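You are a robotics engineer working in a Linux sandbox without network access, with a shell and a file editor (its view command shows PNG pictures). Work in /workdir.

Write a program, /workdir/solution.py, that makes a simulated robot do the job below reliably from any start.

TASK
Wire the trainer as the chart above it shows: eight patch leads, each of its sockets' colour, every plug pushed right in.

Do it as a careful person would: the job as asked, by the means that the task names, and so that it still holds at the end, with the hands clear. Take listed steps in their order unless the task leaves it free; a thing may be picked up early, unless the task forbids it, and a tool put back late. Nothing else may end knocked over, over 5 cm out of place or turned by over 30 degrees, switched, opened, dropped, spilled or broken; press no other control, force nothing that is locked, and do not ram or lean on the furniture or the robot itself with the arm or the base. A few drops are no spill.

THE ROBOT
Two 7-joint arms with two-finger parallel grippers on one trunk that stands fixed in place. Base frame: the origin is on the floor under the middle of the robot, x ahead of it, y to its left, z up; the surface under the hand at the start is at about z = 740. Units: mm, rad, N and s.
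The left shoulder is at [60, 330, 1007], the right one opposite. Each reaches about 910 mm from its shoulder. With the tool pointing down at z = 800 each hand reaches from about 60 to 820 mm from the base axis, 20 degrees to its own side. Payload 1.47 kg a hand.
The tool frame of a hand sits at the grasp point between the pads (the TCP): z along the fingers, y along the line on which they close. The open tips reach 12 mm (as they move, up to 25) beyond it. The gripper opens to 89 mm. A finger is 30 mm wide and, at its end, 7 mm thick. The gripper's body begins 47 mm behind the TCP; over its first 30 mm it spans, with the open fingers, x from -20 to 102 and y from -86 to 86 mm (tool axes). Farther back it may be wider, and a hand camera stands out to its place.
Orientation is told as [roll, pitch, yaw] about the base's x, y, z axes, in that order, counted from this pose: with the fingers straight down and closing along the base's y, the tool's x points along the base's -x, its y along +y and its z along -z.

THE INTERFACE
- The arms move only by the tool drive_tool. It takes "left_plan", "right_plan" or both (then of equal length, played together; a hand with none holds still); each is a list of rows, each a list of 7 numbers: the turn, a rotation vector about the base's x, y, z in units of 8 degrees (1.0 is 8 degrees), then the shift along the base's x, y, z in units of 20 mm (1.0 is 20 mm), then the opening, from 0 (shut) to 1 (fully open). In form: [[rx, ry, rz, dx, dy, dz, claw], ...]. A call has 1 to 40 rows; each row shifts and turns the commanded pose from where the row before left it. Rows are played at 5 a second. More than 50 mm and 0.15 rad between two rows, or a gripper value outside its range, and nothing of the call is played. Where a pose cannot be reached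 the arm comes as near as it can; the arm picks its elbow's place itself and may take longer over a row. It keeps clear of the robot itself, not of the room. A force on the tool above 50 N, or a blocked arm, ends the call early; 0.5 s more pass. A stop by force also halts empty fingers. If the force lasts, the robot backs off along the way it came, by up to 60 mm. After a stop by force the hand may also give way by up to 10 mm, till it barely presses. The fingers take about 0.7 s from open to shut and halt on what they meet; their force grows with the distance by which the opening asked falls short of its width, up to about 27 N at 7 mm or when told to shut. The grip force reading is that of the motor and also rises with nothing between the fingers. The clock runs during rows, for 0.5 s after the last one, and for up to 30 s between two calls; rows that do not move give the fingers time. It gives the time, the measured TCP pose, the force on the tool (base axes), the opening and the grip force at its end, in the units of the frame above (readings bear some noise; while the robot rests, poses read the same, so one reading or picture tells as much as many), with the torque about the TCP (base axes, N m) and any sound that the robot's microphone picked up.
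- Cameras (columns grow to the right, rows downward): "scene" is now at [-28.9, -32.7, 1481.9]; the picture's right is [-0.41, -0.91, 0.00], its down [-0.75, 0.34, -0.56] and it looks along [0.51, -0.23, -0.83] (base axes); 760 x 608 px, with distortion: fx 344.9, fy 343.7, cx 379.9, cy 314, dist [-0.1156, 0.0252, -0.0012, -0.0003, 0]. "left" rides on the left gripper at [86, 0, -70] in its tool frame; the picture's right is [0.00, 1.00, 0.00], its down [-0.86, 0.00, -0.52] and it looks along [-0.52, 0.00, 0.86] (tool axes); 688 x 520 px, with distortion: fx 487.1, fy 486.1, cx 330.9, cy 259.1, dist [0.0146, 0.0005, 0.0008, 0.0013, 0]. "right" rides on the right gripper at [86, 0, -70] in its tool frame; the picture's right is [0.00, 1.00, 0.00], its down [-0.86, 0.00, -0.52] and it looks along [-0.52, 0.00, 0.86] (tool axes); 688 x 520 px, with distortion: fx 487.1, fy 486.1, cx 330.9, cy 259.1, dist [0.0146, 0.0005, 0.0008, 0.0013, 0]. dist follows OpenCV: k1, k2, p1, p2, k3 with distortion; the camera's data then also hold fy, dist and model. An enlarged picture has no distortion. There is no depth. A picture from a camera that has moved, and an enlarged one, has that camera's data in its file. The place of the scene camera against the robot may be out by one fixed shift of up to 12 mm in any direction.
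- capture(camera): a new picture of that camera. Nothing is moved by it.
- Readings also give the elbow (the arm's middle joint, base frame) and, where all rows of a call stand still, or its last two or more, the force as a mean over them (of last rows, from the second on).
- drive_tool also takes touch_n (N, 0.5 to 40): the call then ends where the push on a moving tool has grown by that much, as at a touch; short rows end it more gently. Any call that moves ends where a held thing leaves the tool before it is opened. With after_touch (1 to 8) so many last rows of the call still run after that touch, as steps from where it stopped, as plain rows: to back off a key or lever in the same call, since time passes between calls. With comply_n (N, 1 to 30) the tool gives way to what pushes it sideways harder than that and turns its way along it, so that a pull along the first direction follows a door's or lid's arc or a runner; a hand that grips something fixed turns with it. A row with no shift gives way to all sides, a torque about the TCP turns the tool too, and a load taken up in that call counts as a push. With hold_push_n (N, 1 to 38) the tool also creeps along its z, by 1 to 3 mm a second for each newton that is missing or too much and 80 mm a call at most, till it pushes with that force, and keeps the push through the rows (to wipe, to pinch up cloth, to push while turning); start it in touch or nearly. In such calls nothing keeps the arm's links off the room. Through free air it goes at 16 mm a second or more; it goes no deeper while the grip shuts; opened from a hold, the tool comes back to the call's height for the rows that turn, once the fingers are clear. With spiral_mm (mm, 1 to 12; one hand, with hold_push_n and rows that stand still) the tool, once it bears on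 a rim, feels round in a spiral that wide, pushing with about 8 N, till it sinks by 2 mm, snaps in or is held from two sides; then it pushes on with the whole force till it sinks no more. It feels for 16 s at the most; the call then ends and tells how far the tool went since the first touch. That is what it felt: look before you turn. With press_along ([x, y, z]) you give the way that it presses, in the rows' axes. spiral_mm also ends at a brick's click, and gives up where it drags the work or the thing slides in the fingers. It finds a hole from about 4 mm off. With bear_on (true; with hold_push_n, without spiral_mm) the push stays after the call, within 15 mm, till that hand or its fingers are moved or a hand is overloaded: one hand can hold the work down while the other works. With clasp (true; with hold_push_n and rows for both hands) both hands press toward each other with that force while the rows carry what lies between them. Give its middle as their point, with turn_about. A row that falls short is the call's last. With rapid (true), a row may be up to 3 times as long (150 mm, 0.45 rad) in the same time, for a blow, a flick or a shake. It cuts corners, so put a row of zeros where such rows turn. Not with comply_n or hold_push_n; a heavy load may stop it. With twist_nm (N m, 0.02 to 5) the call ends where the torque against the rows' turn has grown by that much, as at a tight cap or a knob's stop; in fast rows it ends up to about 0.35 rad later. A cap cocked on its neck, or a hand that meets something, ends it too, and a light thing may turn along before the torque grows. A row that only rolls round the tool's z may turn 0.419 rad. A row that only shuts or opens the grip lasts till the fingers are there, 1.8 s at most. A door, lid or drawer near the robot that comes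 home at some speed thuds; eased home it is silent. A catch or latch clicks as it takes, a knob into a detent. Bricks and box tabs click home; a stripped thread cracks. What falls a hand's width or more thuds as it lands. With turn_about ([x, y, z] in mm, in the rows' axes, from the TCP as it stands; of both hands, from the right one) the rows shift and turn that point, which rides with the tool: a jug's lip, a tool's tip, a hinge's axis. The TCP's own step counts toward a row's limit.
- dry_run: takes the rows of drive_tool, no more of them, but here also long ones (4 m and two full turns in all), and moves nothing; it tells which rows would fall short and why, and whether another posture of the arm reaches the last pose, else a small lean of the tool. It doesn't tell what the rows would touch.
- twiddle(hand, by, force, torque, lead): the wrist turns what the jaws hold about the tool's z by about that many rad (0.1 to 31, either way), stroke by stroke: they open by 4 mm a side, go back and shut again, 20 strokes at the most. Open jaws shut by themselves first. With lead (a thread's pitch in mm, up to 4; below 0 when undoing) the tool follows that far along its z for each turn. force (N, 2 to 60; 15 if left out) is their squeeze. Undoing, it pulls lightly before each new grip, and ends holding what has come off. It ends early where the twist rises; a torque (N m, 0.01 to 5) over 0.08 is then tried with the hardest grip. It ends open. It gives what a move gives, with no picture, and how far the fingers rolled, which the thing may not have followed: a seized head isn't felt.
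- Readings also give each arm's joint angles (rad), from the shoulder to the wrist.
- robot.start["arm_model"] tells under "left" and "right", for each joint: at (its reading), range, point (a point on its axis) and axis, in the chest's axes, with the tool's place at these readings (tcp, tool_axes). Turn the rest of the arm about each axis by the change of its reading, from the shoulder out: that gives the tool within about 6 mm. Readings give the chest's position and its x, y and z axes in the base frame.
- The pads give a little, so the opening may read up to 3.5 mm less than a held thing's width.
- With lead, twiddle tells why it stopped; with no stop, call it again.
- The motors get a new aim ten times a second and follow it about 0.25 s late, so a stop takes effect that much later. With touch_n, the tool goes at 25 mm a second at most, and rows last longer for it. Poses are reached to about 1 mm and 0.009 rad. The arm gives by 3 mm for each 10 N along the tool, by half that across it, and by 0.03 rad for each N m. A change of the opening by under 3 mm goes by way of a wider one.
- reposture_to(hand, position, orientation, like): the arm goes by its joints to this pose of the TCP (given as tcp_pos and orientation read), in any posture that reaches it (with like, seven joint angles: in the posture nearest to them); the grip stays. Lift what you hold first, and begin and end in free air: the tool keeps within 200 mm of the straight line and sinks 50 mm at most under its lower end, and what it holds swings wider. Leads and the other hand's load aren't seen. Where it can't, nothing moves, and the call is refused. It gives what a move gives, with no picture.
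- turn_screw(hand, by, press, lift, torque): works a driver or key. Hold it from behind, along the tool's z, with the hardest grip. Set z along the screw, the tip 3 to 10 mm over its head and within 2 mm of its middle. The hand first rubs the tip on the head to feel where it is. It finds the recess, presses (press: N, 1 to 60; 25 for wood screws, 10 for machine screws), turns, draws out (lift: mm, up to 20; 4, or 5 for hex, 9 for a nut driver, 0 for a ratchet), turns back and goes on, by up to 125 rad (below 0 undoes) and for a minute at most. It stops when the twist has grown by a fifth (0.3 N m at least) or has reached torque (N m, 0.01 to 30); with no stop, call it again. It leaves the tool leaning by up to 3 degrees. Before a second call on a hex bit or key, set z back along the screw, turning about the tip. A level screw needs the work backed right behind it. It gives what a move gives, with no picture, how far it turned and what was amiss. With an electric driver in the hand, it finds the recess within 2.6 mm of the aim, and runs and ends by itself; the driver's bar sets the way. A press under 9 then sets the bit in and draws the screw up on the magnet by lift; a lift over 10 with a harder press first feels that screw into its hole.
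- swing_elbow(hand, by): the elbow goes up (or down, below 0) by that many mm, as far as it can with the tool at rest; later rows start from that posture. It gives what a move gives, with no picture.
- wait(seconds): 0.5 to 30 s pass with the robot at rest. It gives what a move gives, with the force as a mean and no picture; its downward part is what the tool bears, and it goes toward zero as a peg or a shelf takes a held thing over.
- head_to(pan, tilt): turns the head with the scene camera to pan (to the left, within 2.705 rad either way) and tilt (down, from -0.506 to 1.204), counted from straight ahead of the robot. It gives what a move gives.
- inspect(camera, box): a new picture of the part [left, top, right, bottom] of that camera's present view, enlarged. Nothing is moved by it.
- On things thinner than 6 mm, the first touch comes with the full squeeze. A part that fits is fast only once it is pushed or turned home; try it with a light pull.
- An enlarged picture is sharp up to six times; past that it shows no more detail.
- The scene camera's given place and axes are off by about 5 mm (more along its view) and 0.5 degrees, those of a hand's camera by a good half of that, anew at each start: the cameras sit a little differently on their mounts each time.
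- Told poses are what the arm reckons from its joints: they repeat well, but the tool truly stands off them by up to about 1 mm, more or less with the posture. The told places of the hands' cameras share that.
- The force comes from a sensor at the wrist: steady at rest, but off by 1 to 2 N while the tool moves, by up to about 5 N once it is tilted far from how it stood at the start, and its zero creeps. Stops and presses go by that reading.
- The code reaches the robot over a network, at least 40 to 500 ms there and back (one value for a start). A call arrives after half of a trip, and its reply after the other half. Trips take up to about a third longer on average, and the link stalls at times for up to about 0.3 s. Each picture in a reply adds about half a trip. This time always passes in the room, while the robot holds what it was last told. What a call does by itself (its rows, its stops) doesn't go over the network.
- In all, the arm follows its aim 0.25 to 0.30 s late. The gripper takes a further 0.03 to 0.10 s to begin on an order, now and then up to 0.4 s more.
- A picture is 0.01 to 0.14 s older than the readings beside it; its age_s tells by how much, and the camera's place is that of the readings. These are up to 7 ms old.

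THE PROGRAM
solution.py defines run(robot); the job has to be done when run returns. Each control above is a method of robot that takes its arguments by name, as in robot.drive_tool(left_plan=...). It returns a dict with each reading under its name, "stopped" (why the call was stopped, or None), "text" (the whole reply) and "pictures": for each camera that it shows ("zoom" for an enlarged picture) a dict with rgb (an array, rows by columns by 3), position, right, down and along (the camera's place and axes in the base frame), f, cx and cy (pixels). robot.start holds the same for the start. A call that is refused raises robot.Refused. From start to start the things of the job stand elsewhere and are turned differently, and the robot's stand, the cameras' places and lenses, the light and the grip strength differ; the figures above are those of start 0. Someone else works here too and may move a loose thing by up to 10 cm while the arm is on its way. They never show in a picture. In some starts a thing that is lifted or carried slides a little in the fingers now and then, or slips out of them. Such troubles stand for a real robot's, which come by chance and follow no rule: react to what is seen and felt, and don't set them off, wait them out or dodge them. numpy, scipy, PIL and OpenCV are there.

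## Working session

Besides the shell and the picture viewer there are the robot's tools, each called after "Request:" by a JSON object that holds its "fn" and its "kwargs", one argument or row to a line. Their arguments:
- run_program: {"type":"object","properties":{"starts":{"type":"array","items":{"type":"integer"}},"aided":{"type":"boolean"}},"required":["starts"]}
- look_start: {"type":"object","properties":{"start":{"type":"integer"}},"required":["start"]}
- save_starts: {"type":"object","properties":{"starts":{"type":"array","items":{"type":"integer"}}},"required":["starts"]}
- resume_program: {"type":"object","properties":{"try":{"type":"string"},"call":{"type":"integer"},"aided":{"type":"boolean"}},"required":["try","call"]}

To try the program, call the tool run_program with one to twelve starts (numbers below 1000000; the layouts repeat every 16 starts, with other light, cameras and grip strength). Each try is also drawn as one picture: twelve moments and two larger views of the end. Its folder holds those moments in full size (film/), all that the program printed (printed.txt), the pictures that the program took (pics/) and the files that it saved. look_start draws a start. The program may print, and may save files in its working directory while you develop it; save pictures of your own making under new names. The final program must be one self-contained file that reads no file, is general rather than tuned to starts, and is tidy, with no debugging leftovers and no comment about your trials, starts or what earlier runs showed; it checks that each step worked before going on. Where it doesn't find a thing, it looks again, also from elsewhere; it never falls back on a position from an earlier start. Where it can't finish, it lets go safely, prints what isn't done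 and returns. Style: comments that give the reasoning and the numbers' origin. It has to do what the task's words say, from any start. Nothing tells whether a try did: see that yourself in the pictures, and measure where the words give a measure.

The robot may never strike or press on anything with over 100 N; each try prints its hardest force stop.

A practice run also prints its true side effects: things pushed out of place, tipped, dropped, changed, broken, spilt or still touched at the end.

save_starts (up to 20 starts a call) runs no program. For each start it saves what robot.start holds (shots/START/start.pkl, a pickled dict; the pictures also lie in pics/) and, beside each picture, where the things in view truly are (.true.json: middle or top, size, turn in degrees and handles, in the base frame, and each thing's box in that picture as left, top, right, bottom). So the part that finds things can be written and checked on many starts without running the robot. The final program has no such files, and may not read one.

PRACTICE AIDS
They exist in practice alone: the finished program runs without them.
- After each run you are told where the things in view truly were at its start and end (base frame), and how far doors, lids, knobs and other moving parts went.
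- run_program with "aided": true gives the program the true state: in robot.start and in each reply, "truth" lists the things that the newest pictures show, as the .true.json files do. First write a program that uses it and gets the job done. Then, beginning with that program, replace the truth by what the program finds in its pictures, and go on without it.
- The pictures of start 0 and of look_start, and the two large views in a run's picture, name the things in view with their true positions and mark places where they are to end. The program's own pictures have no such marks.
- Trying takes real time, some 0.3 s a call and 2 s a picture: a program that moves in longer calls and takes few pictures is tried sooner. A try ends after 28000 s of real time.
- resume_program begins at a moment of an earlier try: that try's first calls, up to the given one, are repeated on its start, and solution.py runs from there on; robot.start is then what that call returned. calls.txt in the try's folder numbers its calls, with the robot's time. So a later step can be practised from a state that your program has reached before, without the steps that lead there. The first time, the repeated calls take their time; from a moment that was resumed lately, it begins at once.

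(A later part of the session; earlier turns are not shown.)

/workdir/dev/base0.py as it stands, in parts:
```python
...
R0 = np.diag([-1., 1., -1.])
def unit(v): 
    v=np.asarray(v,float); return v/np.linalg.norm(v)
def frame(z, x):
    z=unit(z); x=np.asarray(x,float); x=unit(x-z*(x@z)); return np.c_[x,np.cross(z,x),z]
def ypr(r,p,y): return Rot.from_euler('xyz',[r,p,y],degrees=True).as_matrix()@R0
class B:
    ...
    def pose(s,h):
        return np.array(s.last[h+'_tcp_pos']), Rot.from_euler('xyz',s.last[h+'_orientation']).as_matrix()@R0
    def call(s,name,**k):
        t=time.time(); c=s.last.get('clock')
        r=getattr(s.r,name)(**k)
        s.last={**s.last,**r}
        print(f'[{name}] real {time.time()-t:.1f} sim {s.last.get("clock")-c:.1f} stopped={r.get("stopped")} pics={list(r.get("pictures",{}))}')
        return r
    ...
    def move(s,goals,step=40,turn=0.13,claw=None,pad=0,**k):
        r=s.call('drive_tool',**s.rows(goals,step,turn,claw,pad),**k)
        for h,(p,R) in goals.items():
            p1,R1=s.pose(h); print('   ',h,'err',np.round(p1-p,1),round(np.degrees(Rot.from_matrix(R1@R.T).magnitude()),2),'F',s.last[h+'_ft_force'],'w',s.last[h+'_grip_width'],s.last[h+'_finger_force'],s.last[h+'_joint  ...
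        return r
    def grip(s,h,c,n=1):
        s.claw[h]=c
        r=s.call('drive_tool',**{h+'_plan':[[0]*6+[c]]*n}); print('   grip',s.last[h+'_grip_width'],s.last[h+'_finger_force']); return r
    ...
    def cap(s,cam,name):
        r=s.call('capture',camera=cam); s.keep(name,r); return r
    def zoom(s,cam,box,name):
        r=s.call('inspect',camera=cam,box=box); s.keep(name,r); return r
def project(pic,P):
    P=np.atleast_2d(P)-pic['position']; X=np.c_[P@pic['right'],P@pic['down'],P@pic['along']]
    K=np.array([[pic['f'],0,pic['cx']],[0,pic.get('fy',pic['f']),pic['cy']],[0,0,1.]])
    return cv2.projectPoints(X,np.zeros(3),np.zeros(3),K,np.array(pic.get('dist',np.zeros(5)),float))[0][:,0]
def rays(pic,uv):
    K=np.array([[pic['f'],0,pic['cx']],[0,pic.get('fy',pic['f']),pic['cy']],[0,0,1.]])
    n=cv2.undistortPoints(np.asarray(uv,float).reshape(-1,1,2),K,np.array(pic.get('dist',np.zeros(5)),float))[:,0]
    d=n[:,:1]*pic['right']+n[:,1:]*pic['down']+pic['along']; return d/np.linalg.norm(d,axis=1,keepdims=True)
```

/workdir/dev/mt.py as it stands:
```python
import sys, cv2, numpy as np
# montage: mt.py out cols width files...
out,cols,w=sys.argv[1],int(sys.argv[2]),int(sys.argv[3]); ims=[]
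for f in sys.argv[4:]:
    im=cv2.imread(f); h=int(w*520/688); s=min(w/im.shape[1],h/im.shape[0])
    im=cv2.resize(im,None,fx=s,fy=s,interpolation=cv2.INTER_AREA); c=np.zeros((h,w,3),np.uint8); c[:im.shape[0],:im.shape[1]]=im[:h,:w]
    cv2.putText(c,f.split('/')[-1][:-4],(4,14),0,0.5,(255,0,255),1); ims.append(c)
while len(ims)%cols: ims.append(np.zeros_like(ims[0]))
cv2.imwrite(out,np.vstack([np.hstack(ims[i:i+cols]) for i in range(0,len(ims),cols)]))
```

```bash
cd /workdir; sed -i 's/if abs(cv2.contourArea(c)/if a*b>50 and abs(cv2.contourArea(c)/' tmp/g1.py; python3 tmp/g1.py
```

```text
34.355672047250174 [5.06726052e+02 1.02583608e+01 8.28984572e+02 7.90666940e-01
 1.04440497e-03 4.18048105e+01 8.34616154e+01] [45.30187864  0.05984   ] 2.8648861998397024
[[181.54223633 378.190979    45.40975571  48.07675934]
 [649.0848999  377.30136108  46.59495544  50.65761185]
 [414.7003479  377.31240845  47.12605286  49.43314743]
 [297.95800781 377.63696289  47.02583694  49.3428421 ]
 [295.52227783 140.59880066  50.62597275  51.20329285]
 [172.94049072 140.83610535  51.2527771   53.22262573]
 [ 49.48680115 140.83988953  49.53938675  53.15088272]
 [418.43960571 140.10894775  51.62331772  52.91981125]
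 [664.28900146 138.95869446  49.03755569  54.02370834]
 [541.36553955 139.52850342  51.27292252  54.07304001]]
[[ 477.22099781  156.54446199  799.3213734 ]
 [ 477.26465896  114.73967434  799.3213734 ]
 [ 477.3083201    72.93488669  799.3213734 ]
 [ 477.35198125   31.13009903  799.3213734 ]
 [ 477.39564239  -10.67468862  799.3213734 ]
 [ 477.43930353  -52.47947628  799.3213734 ]
 [ 477.48296468  -94.28426393  799.3213734 ]
 [ 477.52662582 -136.08905158  799.3213734 ]
 [ 535.92547879  156.60577327  858.64777059]
 [ 535.96913993  114.80098561  858.64777059]
 [ 536.01280107   72.99619796  858.64777059]
 [ 536.05646222   31.19141031  858.64777059]
 [ 536.10012336  -10.61337735  858.64777059]
 [ 536.14378451  -52.418165    858.64777059]
 [ 536.18744565  -94.22295266  858.64777059]
 [ 536.23110679 -136.02774031  858.64777059]]
panel corners [[ -92.3 -179.7    0. ]
 [ -92.3 -182.7    0. ]
 [ -93.   -27.7    0. ]
 [ -98.9  -27.5   -0. ]
 [  95.8  -34.4    0. ]
 [ 112.1  -35.     0. ]
 [   0.2  -30.9   -0. ]]
ring [[-41.3 -29.4   0. ]
 [-41.3 -11.3   0. ]
 [-41.3 -23.6   0. ]
 [-41.3 -17.4   0. ]
 [-41.3 -22.9  -0. ]
 [-41.3 -18.1   0. ]]
[[287.3 148.7 746.3]
 [288.7 164.7 746.3]
 [290.5 195.4 746.3]
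 [291.2 197.9 746.3]
 [292.3 206.3 746.3]
 [282.1 180.6 746.3]
 [297.9 179.1 746.3]] [ 0.         16.13217281 46.88773672 49.41889417 57.87309111 32.37993435
 32.23541674] 15.830513876411736
[290.6, 190.6, 800.2] [-0.006, 0.0, 0.0]
[ 86.77661528   0.84599508 -69.65345169] [[ 12.9 -44.4  12.3]
 [  9.3 -44.4  13.9]
 [-16.2 -44.4  13.2]
 [-16.7 -44.4   9.7]
 [-17.1 -44.4  -7.5]
 [ 21.  -44.4   3.4]
 [ 13.  -44.4 -24. ]]
```

```bash
cd /workdir; cat > dev/kin0.py <<'E'
def rotm(a,t):
    K=np.array([[0,-a[2],a[1]],[a[2],0,-a[0]],[-a[1],a[0],0]]); return np.eye(3)+np.sin(t)*K+(1-np.cos(t))*K@K
class Kin:
    def __init__(s,start,h):
        m=start['arm_model'][h]; s.q0=np.array(m['at']); s.lim=np.array(m['range']); c=np.array(start['chest position'])
        s.pt=np.array(m['point'])+c; s.ax=np.array(m['axis']); s.ax/=np.linalg.norm(s.ax,axis=1,keepdims=True)
        s.tcp=np.array(m['tcp'])+c; s.R=Rot.from_matrix(np.array(m['tool_axes']).T).as_matrix()
    def fk(s,q):
        R=np.eye(3); t=np.zeros(3); P=[];A=[]
        for i in range(7):
            P.append(R@s.pt[i]+t); A.append(R@s.ax[i]); Ri=rotm(s.ax[i],q[i]-s.q0[i]); t=t+R@(s.pt[i]-Ri@s.pt[i]); R=R@Ri
        return R@s.tcp+t,R@s.R,np.array(P),np.array(A)
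    def ik(s,p,R,q,it=60,margin=0.05):
        q=np.array(q,float)
        for _ in range(it):
            p1,R1,P,A=s.fk(q); e=np.r_[(p-p1)/300,Rot.from_matrix(R@R1.T).as_rotvec()]
            if np.abs(e).max()<2e-4: return q,True
            J=np.r_[np.cross(A,p1-P).T/300,A.T]; e*=min(1,0.4/np.linalg.norm(e))
            w=np.ones(7)
            for k in range(3):
                dq=w*(J.T@np.linalg.solve((J*w)@J.T+1e-3*np.eye(6),e))
                bad=((q+dq<s.lim[:,0]+margin)|(q+dq>s.lim[:,1]-margin))&(w>0)
                if not bad.any(): break
                w[bad]=0
            q=np.clip(q+dq,s.lim[:,0]+margin,s.lim[:,1]-margin)
        return q,False
def grasp_R(d,back,theta):
    # tool frame for pin direction d; 'back' = side on which the tool's body lies; pin = -sin*x + cos*z
    d=unit(d); b=np.asarray(back,float); b=unit(b-d*(b@d)); t=np.radians(theta)
    z=np.cos(t)*d-np.sin(t)*b; x=-np.sin(t)*d-np.cos(t)*b
    return np.c_[x,np.cross(z,x),z]
E
cat > tmp/k1.py <<'E'
exec(open('dev/base0.py').read()); exec(open('dev/kin0.py').read())
np.set_printoptions(precision=2,suppress=True)
st=pickle.load(open('shots/1/start.pkl','rb')); k=Kin(st,'left')
print(k.fk([0.59, -0.62, -0.482, 2.435, -0.281, 1.283, -2.873])[0])
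for h in ('left','right'):
    kk=Kin(st,h); p,R,P,A=kk.fk(np.zeros(7)); print(h,p,R,P,A,sep='\n')
rng=np.random.default_rng(0)
for name,p,R in (('pick',[495,240,765],grasp_R([0.17,-0.98,0],[0,0,1],60)),('ins',[520,90,880],grasp_R([.707,0,-.707],[0,1,0],60)),('ins2',[520,90,880],grasp_R([.707,0,-.707],[.5,1,.5],60))):
    print(name)
    for i in range(14):
        q,ok=k.ik(np.array(p),R,k.q0+rng.normal(size=7)*[.7,.4,.7,.3,1,.5,2.5])
        if ok: print(q,k.fk(q)[2][3])
E
python3 tmp/k1.py
```

```text
[379.11 330.41 999.41]
left
[ -40.64  330.16 1889.34]
[[-1.  0. -0.]
 [-0. -1. -0.]
 [-0. -0.  1.]]
[[  60.2   330.1  1007.  ]
 [  60.2   330.1  1007.  ]
 [  60.24  330.11 1299.93]
 [ 112.7   330.04 1300.  ]
 [  35.22  330.1  1642.57]
 [  35.22  330.1  1642.57]
 [ -40.66  330.1  1739.54]]
[[ 0.  0. -1.]
 [-0.  1.  0.]
 [-0.  0. -1.]
 [-0.  1. -0.]
 [ 0.  0. -1.]
 [-0.  1.  0.]
 [ 0.  0. -1.]]
right
[ -40.42 -329.86 1889.39]
[[-1.  0.  0.]
 [-0. -1.  0.]
 [ 0.  0.  1.]]
[[  60.2  -329.9  1007.  ]
 [  60.2  -329.9  1007.  ]
 [  60.26 -329.86 1300.01]
 [ 112.8  -329.94 1300.03]
 [  35.42 -329.92 1642.56]
 [  35.42 -329.92 1642.56]
 [ -40.52 -329.88 1739.59]]
[[ 0.  0.  1.]
 [-0.  1.  0.]
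 [ 0.  0.  1.]
 [-0.  1. -0.]
 [ 0. -0.  1.]
 [-0.  1.  0.]
 [ 0.  0.  1.]]
pick
[ 0.44  0.33 -0.4   2.35  1.14  0.71  0.83] [ 195.94  288.58 1268.64]
[ 0.7   1.12 -1.11  1.99 -1.55 -1.44 -2.61] [ 300.45  190.26 1113.45]
[ 0.58  0.96 -0.94  1.99 -1.68 -1.26 -2.6 ] [ 298.47  224.25 1150.63]
[ 0.61  0.99 -0.98  1.99 -1.65 -1.3  -2.61] [ 299.11  216.12 1143.15]
[ 2.68 -0.72 -2.75  1.85 -2.68 -0.65 -1.93] [ 274.98  413.95 1195.25]
[ 0.76  0.41 -0.74  2.34  1.25  0.83  0.78] [ 194.37  251.09 1260.7 ]
[ 0.89  0.47 -0.88  2.33  1.31  0.9   0.76] [ 193.32  230.22 1253.8 ]
[ 2.27 -0.47 -2.24  2.43  0.45  0.37  1.29] [ 195.27  426.16 1254.24]
[-0.01  0.68 -0.2   1.93 -2.17 -0.82 -2.36] [ 284.14  343.36 1202.65]
[ 0.1   0.7  -0.35  1.94 -2.07 -0.88 -2.42] [ 286.76  324.24 1199.99]
[ 0.49  0.87 -0.83  1.98 -1.76 -1.16 -2.58] [ 296.35  246.93 1168.01]
[ 0.59  0.97 -0.96  1.99 -1.67 -1.27 -2.6 ] [ 298.7   221.49 1148.16]
ins
[ 1.98 -1.27 -1.95  2.47 -0.92 -0.14 -1.58] [ 219.67  572.19 1074.57]
[ 1.97 -1.27 -1.66  2.52  0.62 -0.15 -2.89] [ 218.44  568.4  1089.34]
[ 1.97 -1.27 -1.67  2.53  0.55 -0.15 -2.83] [ 217.9   568.95 1088.75]
[ 1.96 -1.27 -1.74  2.56  0.18 -0.15 -2.52] [ 216.03  570.97 1086.38]
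[ 1.98 -1.27 -1.93  2.5  -0.78 -0.14 -1.7 ] [ 218.74  571.99 1077.42]
[ 1.98 -1.27 -1.64  2.51  0.7  -0.15 -2.96] [ 219.12  567.66 1090.14]
[ 1.97 -1.27 -1.71  2.55  0.34 -0.15 -2.65] [ 216.61  570.29 1087.31]
[ 0.56  0.77 -0.61  2.2  -1.13 -1.46 -0.43] [ 275.92  231.07 1186.63]
[ 1.98 -1.27 -1.64  2.51  0.72 -0.15 -2.98] [ 219.26  567.51 1090.31]
[ 1.99 -1.3  -1.97  2.43 -1.17 -0.12 -1.35] [ 220.68  573.8  1065.84]
[ 1.98 -1.26 -1.92  2.51 -0.7  -0.15 -1.76] [ 218.24  571.95 1078.64]
[ 1.96 -1.26 -1.81  2.56 -0.16 -0.15 -2.23] [ 215.81  571.81 1084.24]
[ 2.16 -0.56 -1.89  2.38  1.72  0.52  2.7 ] [ 196.36  444.19 1245.85]
ins2
[ 2.35 -0.44 -2.03  2.22  0.67  0.62 -2.83] [ 195.95  401.33 1262.15]
[ 2.72 -0.82 -2.38  1.58 -2.8  -0.82  0.51] [ 294.02  394.55 1179.55]
[-0.73  0.4   1.04  2.21  0.74  0.65 -2.87] [ 192.79  388.22 1267.08]
[ 2.78 -0.78 -2.49  1.59 -2.68 -0.84  0.42] [ 291.97  383.41 1186.  ]
[-0.44  0.29  0.72  2.19  0.91  0.75 -2.98] [ 183.8   350.17 1277.04]
[-0.75  0.41  1.06  2.21  0.72  0.64 -2.86] [ 193.7   391.98 1265.75]
[ 2.05 -1.73 -1.49  2.15 -1.24  1.05 -1.56] [239.7  563.6  963.86]
[-1.8  -1.78  1.3   2.21  2.36  2.39 -2.9 ] [174.17  59.31 959.23]
[ 2.05 -1.15 -1.7   2.22 -0.65  0.61 -1.9 ] [ 231.47  545.81 1119.87]
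```

```bash
cd /workdir; cat > dev/e2.py <<'E'
def run(robot):
    b=B(robot); k=Kin(robot.start,'left')
    b.move({'left':([400,420,800],ypr(0,0,0)),'right':([330,-330,1050],ypr(0,0,0))},claw=0.15)
    for c in (0.15,0.35,1.0):
        b.grip('left',c)
        b.move({'left':([400,500,775],ypr(0,0,0))})
        b.move({'left':([400,500,745],ypr(0,0,0))},step=2,touch_n=2)
        b.move({'left':([400,500,790],ypr(0,0,0))})
    d=unit([0.176,-0.984,0]); R=grasp_R(d,[0,0,1],60)
    r=b.call('reposture_to',hand='left',position=[480,400,900],orientation=list(Rot.from_matrix(R@R0).as_euler('xyz')),like=[0.44,0.33,-0.4,2.35,1.14,0.71,0.83]); print(r['text'][:600])
    b.grip('left',0.15)
    b.move({'left':([400,520,790],R)})
    b.move({'left':([400,520,745],R)},step=2,touch_n=2)
    zt=b.pose('left')[0][2]
    b.move({'left':([400,520,830],R)})
    b.grip('left',0.33)
    face=np.array([495,230,746.3])+d*10
    C=face-d*31
    p=C-R@np.array([15,0,23.]); p[2]=zt+1.0
    b.move({'left':(p+[0,0,60],R)})
    b.cap('left','a')
    b.move({'left':(p,R)},step=10,pad=1)
    b.cap('left','b')
    b.grip('left',0,2)
    b.cap('left','c')
    b.move({'left':(p+[0,0,30],R)},step=10,pad=1)
    b.cap('left','d')
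    b.move({'left':([400,230,1130],R),'right':([400,-50,1050],frame([0,.6,-.8],[-1,0,0]))},step=25)
    b.cap('scene','e')
    b.call('wait',seconds=1)
    b.cap('scene','f'); print(b.last['truth'])
    b.call('wait',seconds=3)
    b.cap('scene','g')
    b.cap('right','h')
    b.cap('left','i')
E
cat dev/base0.py dev/kin0.py dev/e2.py > solution.py
```

```text
(no output)
```

Request:
{"fn": "run_program", "kwargs": {
  "starts": [1],
  "aided": true
}}

```text
start 1: the program ran to its end; ended at 50 s after 35 calls; force stops 0; side effects: patch in three lead b is still touched; picture: runs/004_start1/film.png
truly, at the start (base frame, mm): red patch lead middle [349.0, 257.0, 746.0]; red plug middle [290.0, 174.0, 746.0], turned -6.0 degrees; red plug middle [328.0, 171.0, 746.0], turned -6.0 degrees; blue patch lead middle [659.0, 348.0, 743.0]; blue plug middle [583.0, 281.0, 746.0], turned -38.0 degrees; blue plug middle [613.0, 258.0, 746.0], turned -38.0 degrees; yellow patch lead middle [292.0, 348.0, 743.0]; yellow plug middle [290.0, 246.0, 746.0], turned 9.0 degrees; yellow plug middle [327.0, 252.0, 746.0], turned 9.0 degrees; yellow patch lead middle [481.0, -362.0, 743.0]; yellow plug middle [459.0, -263.0, 746.0], turned 1.0 degrees; yellow plug middle [497.0, -262.0, 746.0], turned 1.0 degrees; yellow patch lead middle [459.0, 325.0, 743.0]; yellow plug middle [458.0, 223.0, 746.0], turned 10.0 degrees; yellow plug middle [495.0, 230.0, 746.0], turned 10.0 degrees; green patch lead middle [395.0, -300.0, 743.0]
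truly, at the end (base frame, mm): red patch lead middle [349.0, 257.0, 746.0]; red plug middle [290.0, 174.0, 746.0], turned -6.0 degrees; red plug middle [328.0, 171.0, 746.0], turned -6.0 degrees; blue patch lead middle [659.0, 348.0, 743.0]; blue plug middle [583.0, 281.0, 746.0], turned -38.0 degrees; blue plug middle [613.0, 258.0, 746.0], turned -38.0 degrees; yellow patch lead middle [292.0, 348.0, 743.0]; yellow plug middle [290.0, 246.0, 746.0], turned 9.0 degrees; yellow plug middle [327.0, 252.0, 746.0], turned 9.0 degrees; yellow patch lead middle [481.0, -362.0, 743.0]; yellow plug middle [459.0, -263.0, 746.0], turned 1.0 degrees; yellow plug middle [497.0, -262.0, 746.0], turned 1.0 degrees; yellow patch lead middle [399.0, 277.0, 980.0]; yellow plug middle [386.0, 280.0, 810.0], turned 133.0 degrees; yellow plug middle [404.0, 210.0, 1105.0], turned 10.0 degrees; green patch lead middle [395.0, -300.0, 743.0]
46.0], 'size': [13.0, 13.0, 52.0], 'yaw': -6.0, 'tilt': 90, 'foot_top_z': [738.0, 754.0]}, {'name': 'red plug', 'centre': [328.0, 171.0, 746.0], 'size': [13.0, 13.0, 52.0], 'yaw': -6.0, 'tilt': 90, 'foot_top_z': [738.0, 754.0]}, {'name': 'blue patch lead', 'centre': [659.0, 348.0, 743.0], 'corners': [[705.0, 388.0, 742.0], [682.0, 403.0, 742.0], [600.0, 304.0, 746.0], [630.0, 280.0, 746.0]], 'top_z': 746.0}, {'name': 'blue plug', 'centre': [583.0, 281.0, 746.0], 'size': [13.0, 13.0, 52.0], 'yaw': -38.0, 'tilt': 90, 'foot_top_z': [738.0, 754.0]}, {'name': 'blue plug', 'centre': [613.0, 258.0, 746.0], 'size': [13.0, 13.0, 52.0], 'yaw': -38.0, 'tilt': 90, 'foot_top_z': [738.0, 754.0]}, {'name': 'yellow patch lead', 'centre': [292.0, 348.0, 743.0], 'corners': [[323.0, 280.0, 746.0], [298.0, 406.0, 742.0], [267.0, 401.0, 742.0], [285.0, 274.0, 746.0]],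 'top_z': 746.0}, {'name': 'yellow plug', 'centre': [290.0, 246.0, 746.0], 'size': [13.0, 13.0, 52.0], 'yaw': 9.0, 'tilt': 90, 'foot_top_z': [738.0, 754.0]}, {'name': 'yellow plug', 'centre': [327.0, 252.0, 746.0], 'size': [13.0, 13.0, 52.0], 'yaw': 9.0, 'tilt': 90, 'foot_top_z': [738.0, 754.0]}, {'name': 'yellow patch lead', 'centre': [481.0, -362.0, 743.0], 'corners': [[497.0, -418.0, 742.0], [498.0, -290.0, 746.0], [460.0, -291.0, 746.0], [470.0, -422.0, 742.0]], 'top_z': 746.0}, {'name': 'yellow plug', 'centre': [459.0, -263.0, 746.0], 'size': [13.0, 13.0, 52.0], 'yaw': 1.0, 'tilt': 90, 'foot_top_z': [738.0, 754.0]}, {'name': 'yellow plug', 'centre': [497.0, -262.0, 746.0], 'size': [13.0, 13.0, 52.0], 'yaw': 1.0, 'tilt': 90, 'foot_top_z': [738.0, 754.0]}, {'name': 'yellow patch lead', 'centre': [395.0, 283.0, 982.0], 'corners': [[399.0, 237.0, 1105.0], [408.0, 294.0, 974.0], [376.0, 295.0, 841.0], [399.0, 237.0, 1105.0]], 'top_z': 1105.0}, {'name': 'yellow plug', 'centre': [375.0, 296.0, 813.0], 'size': [13.0, 13.0, 52.0], 'yaw': 134.0, 'tilt': 4, 'foot_top_z': [787.0, 840.0]}, {'name': 'yellow plug', 'centre': [404.0, 210.0, 1105.0], 'size': [13.0, 13.0, 52.0], 'yaw': 10.0, 'tilt': 90, 'foot_top_z': [1097.0, 1114.0]}, {'name': 'green patch lead', 'centre': [395.0, -300.0, 743.0], 'corners': [[410.0, -356.0, 742.0], [415.0, -228.0, 746.0], [377.0, -228.0, 746.0], [380.0, -356.0, 742.0]], 'top_z': 746.0}]
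[wait] real 3.8 sim 3.8 stopped=None pics=[]
[capture] real 1.3 sim 0.0 stopped=None pics=['scene']
[capture] real 0.9 sim 0.0 stopped=None pics=['right']
[capture] real 1.1 sim 0.0 stopped=None pics=['left']
```

```bash
cd /workdir; grep -v "^left_\|^right_\|^chest\|^\[{\|capture" runs/004_start1/printed.txt | cut -c1-170; P=runs/004_start1/pics; ls $P | grep png | tr '\n' ' '; python3 dev/mt.py tmp/a.png 3 560 $(ls $P/*.png | grep -v 000_ )
```

```text
[drive_tool] real 2.7 sim 3.0 stopped=None pics=[]
    left err [-0.8  0.4 -0.6] 0.16 F [0.1, 0.0, 0.2] w 13.6 0.0 [1.072, -0.255, -1.393, 2.651, -0.464, 0.588, -3.063]
    right err [-0.4  0.4  0.8] 0.31 F [-0.1, 0.2, 0.0] w 13.2 0.1 [1.23, -1.126, -0.677, 2.36, -0.62, 1.761, -2.379]
[drive_tool] real 0.6 sim 0.8 stopped=None pics=[]
   grip 13.6 0.0
[drive_tool] real 1.3 sim 1.2 stopped=None pics=[]
    left err [ 0.4  0.3 -0.2] 0.21 F [0.1, -0.3, 0.0] w 13.6 0.2 [1.325, -0.433, -1.866, 2.525, -0.75, 0.625, -3.063]
[drive_tool] real 2.5 sim 2.0 stopped=stopped in row 7 (left hand): the force on the tool changed by as much as was asked; the commanded pose now lies on the row's line, 
    left err [ 0.5  0.4 20.4] 0.17 F [0.2, -0.2, 0.1] w 13.6 0.1 [1.311, -0.562, -1.862, 2.505, -0.927, 0.691, -2.939]
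[drive_tool] real 0.7 sim 0.8 stopped=None pics=[]
    left err [-0.1 -0.5 -0.5] 0.26 F [0.2, 0.1, -0.1] w 13.6 0.1 [1.178, -0.588, -1.7, 2.51, -0.906, 0.773, -2.951]
[drive_tool] real 0.7 sim 1.1 stopped=None pics=[]
   grip 30.8 0.0
[drive_tool] real 0.6 sim 0.8 stopped=None pics=[]
    left err [-0.3  0.1  0.6] 0.11 F [0.0, 0.1, -0.1] w 30.8 0.2 [1.241, -0.595, -1.78, 2.506, -0.946, 0.744, -2.929]
[drive_tool] real 1.3 sim 2.1 stopped=stopped in row 8 (left hand): the force on the tool changed by as much as was asked; the commanded pose now lies on the row's line, 
    left err [ 0.6  0.5 19.9] 0.16 F [0.1, 0.3, 0.1] w 30.8 0.2 [1.29, -0.609, -1.841, 2.501, -0.983, 0.723, -2.904]
[drive_tool] real 1.4 sim 0.9 stopped=None pics=[]
    left err [-0.9 -0.5  0.2] 0.31 F [0.2, -0.4, 0.4] w 30.8 0.0 [1.176, -0.614, -1.691, 2.503, -0.925, 0.803, -2.937]
[drive_tool] real 0.9 sim 1.2 stopped=None pics=[]
   grip 88.4 0.0
[drive_tool] real 0.6 sim 0.8 stopped=None pics=[]
    left err [ 0.   0.1 -0.9] 0.0 F [-0.1, -0.1, -0.2] w 88.4 0.0 [1.241, -0.623, -1.78, 2.501, -0.974, 0.761, -2.909]
[drive_tool] real 2.3 sim 3.4 stopped=stopped in row 14 (left hand): the force on the tool changed by as much as was asked; the commanded pose now lies on the row's line,
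    left err [ 1.  -0.6  7.5] 0.11 F [0.0, -0.3, 0.3] w 88.4 0.3 [1.332, -0.649, -1.892, 2.491, -1.051, 0.721, -2.859]
[drive_tool] real 1.2 sim 0.8 stopped=None pics=[]
    left err [-0.4  0.3  0. ] 0.26 F [0.3, 0.1, 0.1] w 88.4 0.0 [1.169, -0.616, -1.691, 2.508, -0.932, 0.794, -2.936]
[reposture_to] real 3.1 sim 5.2 stopped=None pics=[]
clock: 24.1
[drive_tool] real 1.6 sim 1.4 stopped=None pics=[]
   grip 13.2 0.0
[drive_tool] real 1.2 sim 1.7 stopped=None pics=[]
    left err [-0.3 -0.5 -0.6] 0.26 F [0.0, -0.1, -0.4] w 13.2 0.0 [0.154, 0.415, -0.913, 2.269, 0.853, 1.143, 0.4]
[drive_tool] real 2.0 sim 3.1 stopped=stopped in row 13 (left hand): the force on the tool changed by as much as was asked; the commanded pose now lies on the row's line,
    left err [ 0.  -0.4 24.3] 0.35 F [-0.2, -0.1, 0.3] w 13.6 0.0 [0.12, 0.473, -0.871, 2.265, 0.908, 1.124, 0.358]
[drive_tool] real 1.9 sim 1.1 stopped=None pics=[]
    left err [-0.6 -0.8 -0.6] 0.14 F [0.2, -0.4, 0.3] w 13.2 0.1 [0.204, 0.291, -0.974, 2.264, 0.726, 1.178, 0.511]
[drive_tool] real 0.6 sim 1.0 stopped=None pics=[]
   grip 29.3 0.0
[drive_tool] real 1.2 sim 2.2 stopped=None pics=[]
    left err [ 0.3 -0.6  0.1] 0.22 F [0.0, -0.3, -0.2] w 29.3 0.1 [0.628, 0.143, -0.635, 2.384, 0.925, 0.785, 1.026]
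[drive_tool] real 1.3 sim 2.4 stopped=None pics=[]
    left err [ 0.4  0.8 -0.3] 0.42 F [0.0, -0.4, 0.1] w 29.3 0.1 [0.625, 0.34, -0.614, 2.36, 1.171, 0.77, 0.813]
[drive_tool] real 1.5 sim 1.6 stopped=None pics=[]
   grip 12.1 22.8
[drive_tool] real 2.6 sim 1.8 stopped=None pics=[]
    left err [-0.7  0.1  0.1] 0.23 F [-0.2, -0.3, -0.4] w 12.1 22.8 [0.646, 0.241, -0.648, 2.379, 1.059, 0.78, 0.904]
[drive_tool] real 5.2 sim 3.6 stopped=None pics=[]
    left err [-0.2  0.  -0.3] 0.22 F [0.0, 0.2, -0.3] w 12.1 22.7 [0.548, -0.611, -0.415, 2.197, 0.264, 1.33, 1.885]
    right err [-0.8  0.6 -1.2] 0.26 F [-0.7, 0.2, 0.9] w 13.2 0.1 [1.787, -0.92, -1.059, 2.346, -0.419, 0.867, -2.187]
[wait] real 1.9 sim 1.8 stopped=None pics=[]
[wait] real 3.8 sim 3.8 stopped=None pics=[]
000_left.png 000_right.png 000_scene.png 026_left.png 029_left.png 031_left.png 033_left.png 036_scene.png 038_scene.png 040_scene.png 041_right.png 042_left.png 
```

View /workdir/tmp/a.png

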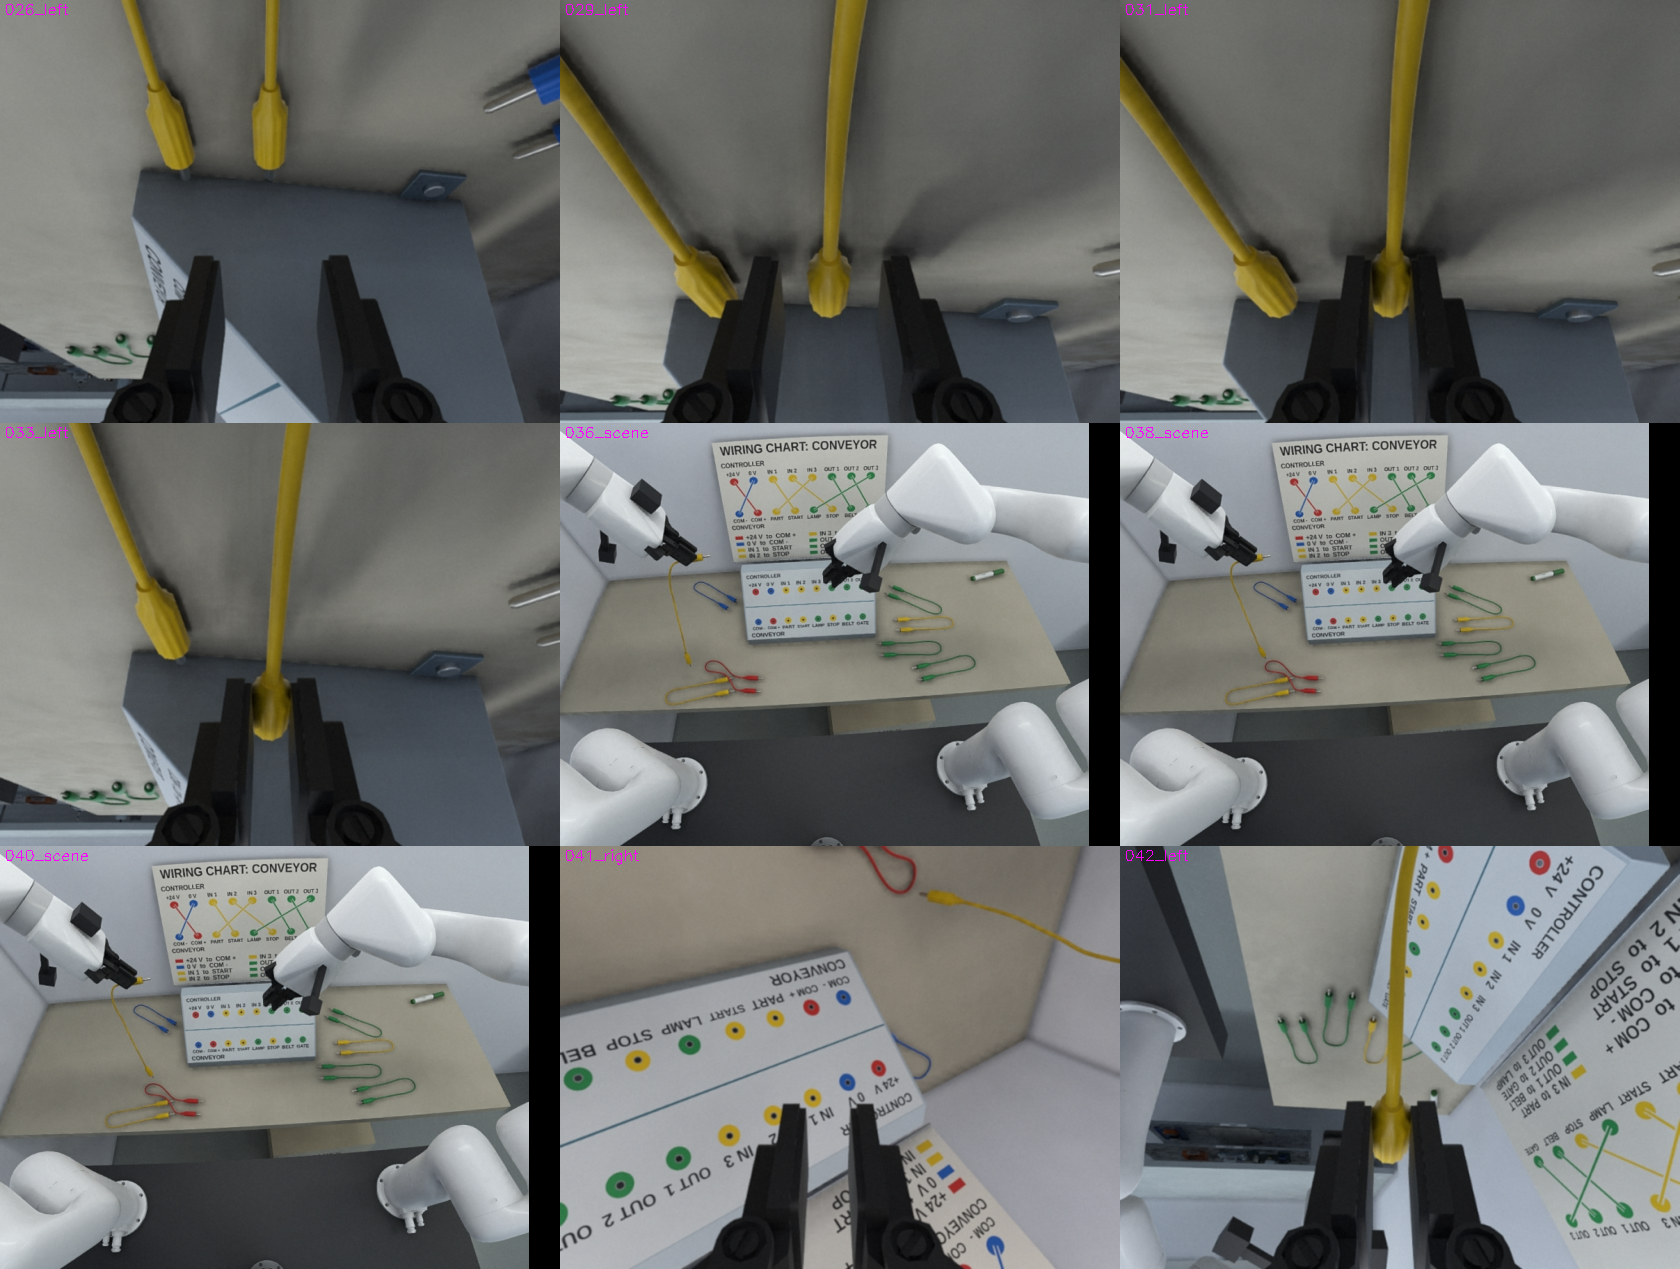

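```bash
cd /workdir; cat > dev/e3.py <<'E'
def run(robot):
    b=B(robot); b.claw['left']=0
    N=unit([-1,0,1]); d=-N
    S=np.array([477.35,31.1,799.3])
    R=grasp_R(d,[0.15,1,0.15],60)
    tip=np.array([-27.9,0,44.4])
    b.move({'right':([330,-330,1050],ypr(0,0,0))})
    p0,R0_=b.pose('left')
    b.move({'left':([370,200,1100],R)},step=15,turn=0.08)
    b.cap('scene','a')
    b.move({'left':([380,170,1020],R)},step=15)
    p=S+N*20-R@tip
    b.move({'left':(p+N*40,R)},step=12,pad=3)
    b.cap('scene','b')
    b.cap('left','c')
    b.move({'left':(S+N*5-R@tip,R)},step=10,pad=1)
    b.cap('left','d')
    b.zoom('scene',[280,220,420,330],'e')
    b.move({'left':(S-N*4-R@tip,R)},step=1,touch_n=2)
    print('tip',(b.pose('left')[0]+R@tip-S).round(1))
    r=b.call('drive_tool',left_plan=[[0]*7]*3,hold_push_n=15,spiral_mm=4,press_along=list(d)); print(r['text'][:900])
    print('tip',(b.pose('left')[0]+R@tip-S).round(1))
    b.zoom('scene',[280,220,420,330],'f')
    b.cap('left','g')
    for i in range(4):
        p,Rr=b.pose('left'); b.move({'left':(p+d*1.5,Rr)},pad=3); print('depth',(b.pose('left')[0]+R@tip-S)@d, np.array(b.last['left_ft_force'])@N)
    for i in range(14):
        p,Rr=b.pose('left'); b.move({'left':(p-d*1.5,Rr)},pad=3); print('depth',(b.pose('left')[0]+R@tip-S)@d, np.array(b.last['left_ft_force'])@N)
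    for i in range(14):
        p,Rr=b.pose('left'); b.move({'left':(p+d*1.5,Rr)},pad=3); print('depth',(b.pose('left')[0]+R@tip-S)@d, np.array(b.last['left_ft_force'])@N)
    b.grip('left',0.28)
    p,Rr=b.pose('left'); b.move({'left':(p-Rr[:,2]*60,Rr)},step=10)
    b.cap('left','h')
    b.move({'left':([400,300,1050],Rr)})
    b.cap('scene','i')
    b.zoom('scene',[200,200,460,410],'j')
E
cat dev/base0.py dev/kin0.py dev/e3.py > solution.py
```

```text
(no output)
```

Request:
{"fn": "resume_program", "kwargs": {
  "try": "runs/004_start1",
  "call": 35
}}

```text
start 1: the program crashed; ended at 62 s after 11 calls; force stops 0; side effects: patch in three lead b is still touched; picture: runs/005_start1/film.png
truly, at the start (base frame, mm): red patch lead middle [349.0, 257.0, 746.0]; red plug middle [290.0, 174.0, 746.0], turned -6.0 degrees; red plug middle [328.0, 171.0, 746.0], turned -6.0 degrees; blue patch lead middle [659.0, 348.0, 743.0]; blue plug middle [583.0, 281.0, 746.0], turned -38.0 degrees; blue plug middle [613.0, 258.0, 746.0], turned -38.0 degrees; yellow patch lead middle [292.0, 348.0, 743.0]; yellow plug middle [290.0, 246.0, 746.0], turned 9.0 degrees; yellow plug middle [327.0, 252.0, 746.0], turned 9.0 degrees; yellow patch lead middle [481.0, -362.0, 743.0]; yellow plug middle [459.0, -263.0, 746.0], turned 1.0 degrees; yellow plug middle [497.0, -262.0, 746.0], turned 1.0 degrees; yellow patch lead middle [459.0, 325.0, 743.0]; yellow plug middle [458.0, 223.0, 746.0], turned 10.0 degrees; yellow plug middle [495.0, 230.0, 746.0], turned 10.0 degrees; green patch lead middle [395.0, -300.0, 743.0]
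truly, at the end (base frame, mm): yellow patch lead middle [481.0, -362.0, 743.0]; yellow plug middle [459.0, -263.0, 746.0], turned 1.0 degrees; yellow plug middle [497.0, -262.0, 746.0], turned 1.0 degrees; yellow patch lead middle [330.0, 174.0, 968.0]; yellow plug middle [384.0, 174.0, 1066.0], turned 89.0 degrees; green patch lead middle [395.0, -300.0, 743.0]; green plug middle [377.0, -200.0, 746.0], turned -1.0 degrees; green plug middle [415.0, -200.0, 746.0], turned -1.0 degrees; green patch lead middle [558.0, -346.0, 743.0]; green plug middle [595.0, -251.0, 746.0], turned -32.0 degrees; green plug middle [627.0, -271.0, 746.0], turned -32.0 degrees; green patch lead middle [334.0, -387.0, 743.0]; green plug middle [298.0, -293.0, 746.0], turned 10.0 degrees; green plug middle [335.0, -286.0, 746.0], turned 10.0 degrees
[drive_tool] real 2.8 sim 2.3 stopped=None pics=[]
    right err [-0.6 -0.2  0.2] 0.21 F [0.3, 0.2, 0.4] w 13.2 0.1 [1.225, -1.119, -0.682, 2.356, -0.611, 1.759, -2.386]
[drive_tool] real 12.6 sim 6.5 stopped=None pics=[]
    left err [ 2.7  2.8 -0.1] 11.02 F [-0.1, -0.6, -0.5] w 12.1 22.6 [-1.784, -1.26, 0.737, 2.466, 1.534, 2.634, 3.063]
[capture] real 2.0 sim 0.0 stopped=None pics=['scene']
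[drive_tool] real 1.8 sim 1.0 stopped=None pics=[]
    left err [-7.2 32.7 77. ] 11.04 F [-0.1, -0.4, -0.4] w 12.1 23.2 [-1.808, -1.29, 0.74, 2.473, 1.55, 2.665, 3.056]
[drive_tool] real 1.7 sim 0.8 stopped=None pics=[]
    left err [-33.  146.2 215.7] 10.72 F [-0.1, -0.2, -0.1] w 12.1 23.2 [-1.803, -1.293, 0.747, 2.478, 1.55, 2.662, 3.06]
[capture] real 1.5 sim 0.0 stopped=None pics=['scene']
[capture] real 1.2 sim 0.0 stopped=None pics=['left']
[drive_tool] real 1.7 sim 1.4 stopped=None pics=[]
    left err [-69.9 143.1 245. ] 10.79 F [-0.2, -0.2, -0.5] w 12.1 22.8 [-1.799, -1.321, 0.766, 2.501, 1.574, 2.66, 3.058]
[capture] real 1.2 sim 0.0 stopped=None pics=['left']
[inspect] real 1.4 sim 0.0 stopped=None pics=['zoom']
Traceback (most recent call last):
  File "solution.py", line 103, in run
    b.move({'left':(S-N*4-R@tip,R)},step=1,touch_n=2)
    ~~~~~~^^^^^^^^^^^^^^^^^^^^^^^^^^^^^^^^^^^^^^^^^^^
  File "solution.py", line 33, in move
    r=s.call('drive_tool',**s.rows(goals,step,turn,claw,pad),**k)
  File "solution.py", line 18, in call
    r=getattr(s.r,name)(**k)
Refused: the rows must be a list of 1 to 40 entries
```

```bash
cd /workdir
cat > tmp/g2.py <<'E'
exec(open('dev/base0.py').read())
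from scipy.optimize import least_squares
np.set_printoptions(precision=1,suppress=True,linewidth=150)
COL='rbyyygggbryygygg'
def classes(rgb):
    hsv=cv2.cvtColor(rgb,cv2.COLOR_RGB2HSV).astype(int); h,s,v=hsv[...,0],hsv[...,1],hsv[...,2]; ok=v>35
    return {'r':ok&(s>110)&((h<8)|(h>168)),'y':ok&(s>100)&(h>15)&(h<35),'g':ok&(s>90)&(h>55)&(h<90),'b':ok&(s>125)&(h>100)&(h<122)}
def blobs(p):
    o=[]
    for c,m in classes(p['rgb']).items():
        cs,_=cv2.findContours(m.astype(np.uint8),cv2.RETR_EXTERNAL,cv2.CHAIN_APPROX_NONE)
        for k in cs:
            if len(k)<10: continue
            A=cv2.contourArea(k); (x,y),(a,b),_=cv2.fitEllipse(k)
            if a*b>8 and abs(A/(np.pi*a*b/4)-1)<0.12 and min(a,b)/max(a,b)>0.55: o.append((c,x,y))
    return o
def model(q):
    R=Rot.from_euler('yz',[-q[3],q[4]]).as_matrix()
    return q[:3]+np.array([[(.5-r)*q[6],(3.5-i)*q[5],0] for r in (0,1) for i in range(8)])@R.T
def onz(p,uv,z):
    d=rays(p,uv); t=(z-p['position'][2])/d[:,2]; return p['position']+d*t[:,None]
corn={0:[(95,316),(95,498)],1:[(71,226),(641,198),(733,373)],3:[(88,272),(632,289),(692,466)],4:[(122,209),(21,357),(719,440)],5:[(148,188),(47,348)],6:[(82,156),(11,354),(697,147)],8:[(165,213),(77,338),(685,417)],9:[(66,201),(650,166),(748,332)],11:[(52,331)],12:[(164,253),(96,379),(647,371),(580,248)],14:[(132,252),(88,421),(686,344),(597,206)],15:[(112,340),(657,430),(617,287)],2:[(661,565),(717,330)],13:[(697,521),(701,315)],10:[(674,477),(661,308)],7:[(722,478),(687,272)]}
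for s in range(16):
    st=pickle.load(open(f'shots/{s}/start.pkl','rb')); p=st['pictures']['scene']; bl=blobs(p); uv=np.array([b[1:] for b in bl]); same=np.array([[b[0]==c for c in COL] for b in bl])
    best=(0,)
    for j,b in enumerate(bl):
        for i in np.nonzero(same[j])[0]:
            for yaw in np.radians(np.arange(-21,22,3)):
                q=np.array([0,0,829,np.pi/4,yaw,42,84.]); M=model(q); q[:2]=(onz(p,[uv[j]],M[i,2])[0]-M[i])[:2]
                d=np.linalg.norm(project(p,model(q))[None]-uv[:,None],axis=2)+1e3*~same; sc=np.clip(6-d.min(0),0,6).sum()
                if sc>best[0]: best=(sc,q,d)
    _,q,d=best; ii=np.nonzero(d.min(0)<6)[0]; jj=d.argmin(0)[ii]
    f=lambda x:(project(p,model(np.r_[x[:5],42,x[5]]))[ii]-uv[jj]).ravel()
    r=least_squares(f,np.r_[q[:5],84],loss='soft_l1'); x=r.x
    r2=least_squares(lambda y:f(np.r_[y[:2],829,np.pi/4,y[2],84]),[q[0],q[1],q[4]],loss='soft_l1'); y=r2.x
    Rz=Rot.from_euler('z',y[2]).as_matrix()
    print(s,len(ii),x[:3],np.degrees(x[3:5]),round(x[5],1),'|',y[:2],round(np.degrees(y[2]),1),round(np.abs(r2.fun).max(),1),((onz(p,corn[s],740)-[*y[:2],0])@Rz)[:,:2].round().astype(int).tolist())
E
python3 tmp/g2.py
```

```text
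0 16 [ 505.3 -241.4  835.7] [44.5  0. ] 84.0 | [ 510.7 -243.4] -0.1 0.8 [[240, 737], [-261, 729]]
1 16 [511.3   8.2 831.3] [44.6  0.7] 84.0 | [513.1   8.2] 0.7 0.3 [[241, 717], [241, -738], [-259, -735]]
2 16 [447.5 411.4 827.1] [44.8  0.5] 84.4 | [446.  410.3] 0.4 0.3 [[-258, -733], [230, -731]]
3 16 [665.3 167.  831.3] [44.7  0.2] 84.1 | [667.5 167.6] 0.2 0.3 [[239, 740], [264, -778], [-259, -725]]
4 16 [559.5 119.2 829. ] [44.6 -0. ] 84.0 | [559.5 119.2] -0.1 0.3 [[239, 735], [-254, 727], [-253, -725]]
5 16 [496.4  47.3 839.5] [44.6  0.4] 84.2 | [504.8  47.9] 0.4 1.3 [[241, 728], [-258, 725]]
6 16 [500.1 -37.2 841.6] [45.7  0.5] 84.0 | [510.6 -37.9] 0.4 1.7 [[245, 735], [-260, 731], [248, -752]]
7 16 [503.  168.4 841.1] [44.6 -0.5] 84.0 | [512.8 171.1] -0.3 1.5 [[-258, -735], [248, -729]]
8 13 [606.5 124.  833.7] [44.9  0.3] 83.8 | [610.9 124.7] 0.4 0.5 [[241, 736], [-259, 724], [-255, -731]]
9 15 [598.6 -45.2 841.6] [43.8 -0.2] 84.2 | [610.5 -46. ] -0.2 1.6 [[241, 736], [242, -743], [-263, -740]]
10 14 [599.7 258.  836.2] [45.4 -0.2] 84.0 | [606.5 260.1] -0.1 0.6 [[-258, -736], [231, -742]]
11 16 [653.5 107.4 831.4] [45.  -0.5] 84.0 | [655.8 107.7] -0.4 0.3 [[-258, 724]]
12 16 [653.8   9.4 833.3] [45. -0.] 83.8 | [658.1   9.5] -0.0 0.4 [[245, 732], [-259, 726], [-260, -728], [244, -739]]
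13 16 [559.9 302.1 824. ] [44.6 -0.5] 84.2 | [555.6 300.2] -0.6 0.5 [[-252, -725], [240, -725]]
14 16 [452.6 -92.8 841.4] [44.3  0.2] 84.1 | [461.7 -94.3] 0.2 1.3 [[246, 740], [-259, 728], [-256, -745], [253, -731]]
15 11 [656.5 158.1 835.6] [44.3 -0. ] 84.2 | [662.9 159.3] 0.1 0.7 [[-259, 723], [-257, -731], [247, -759]]
```

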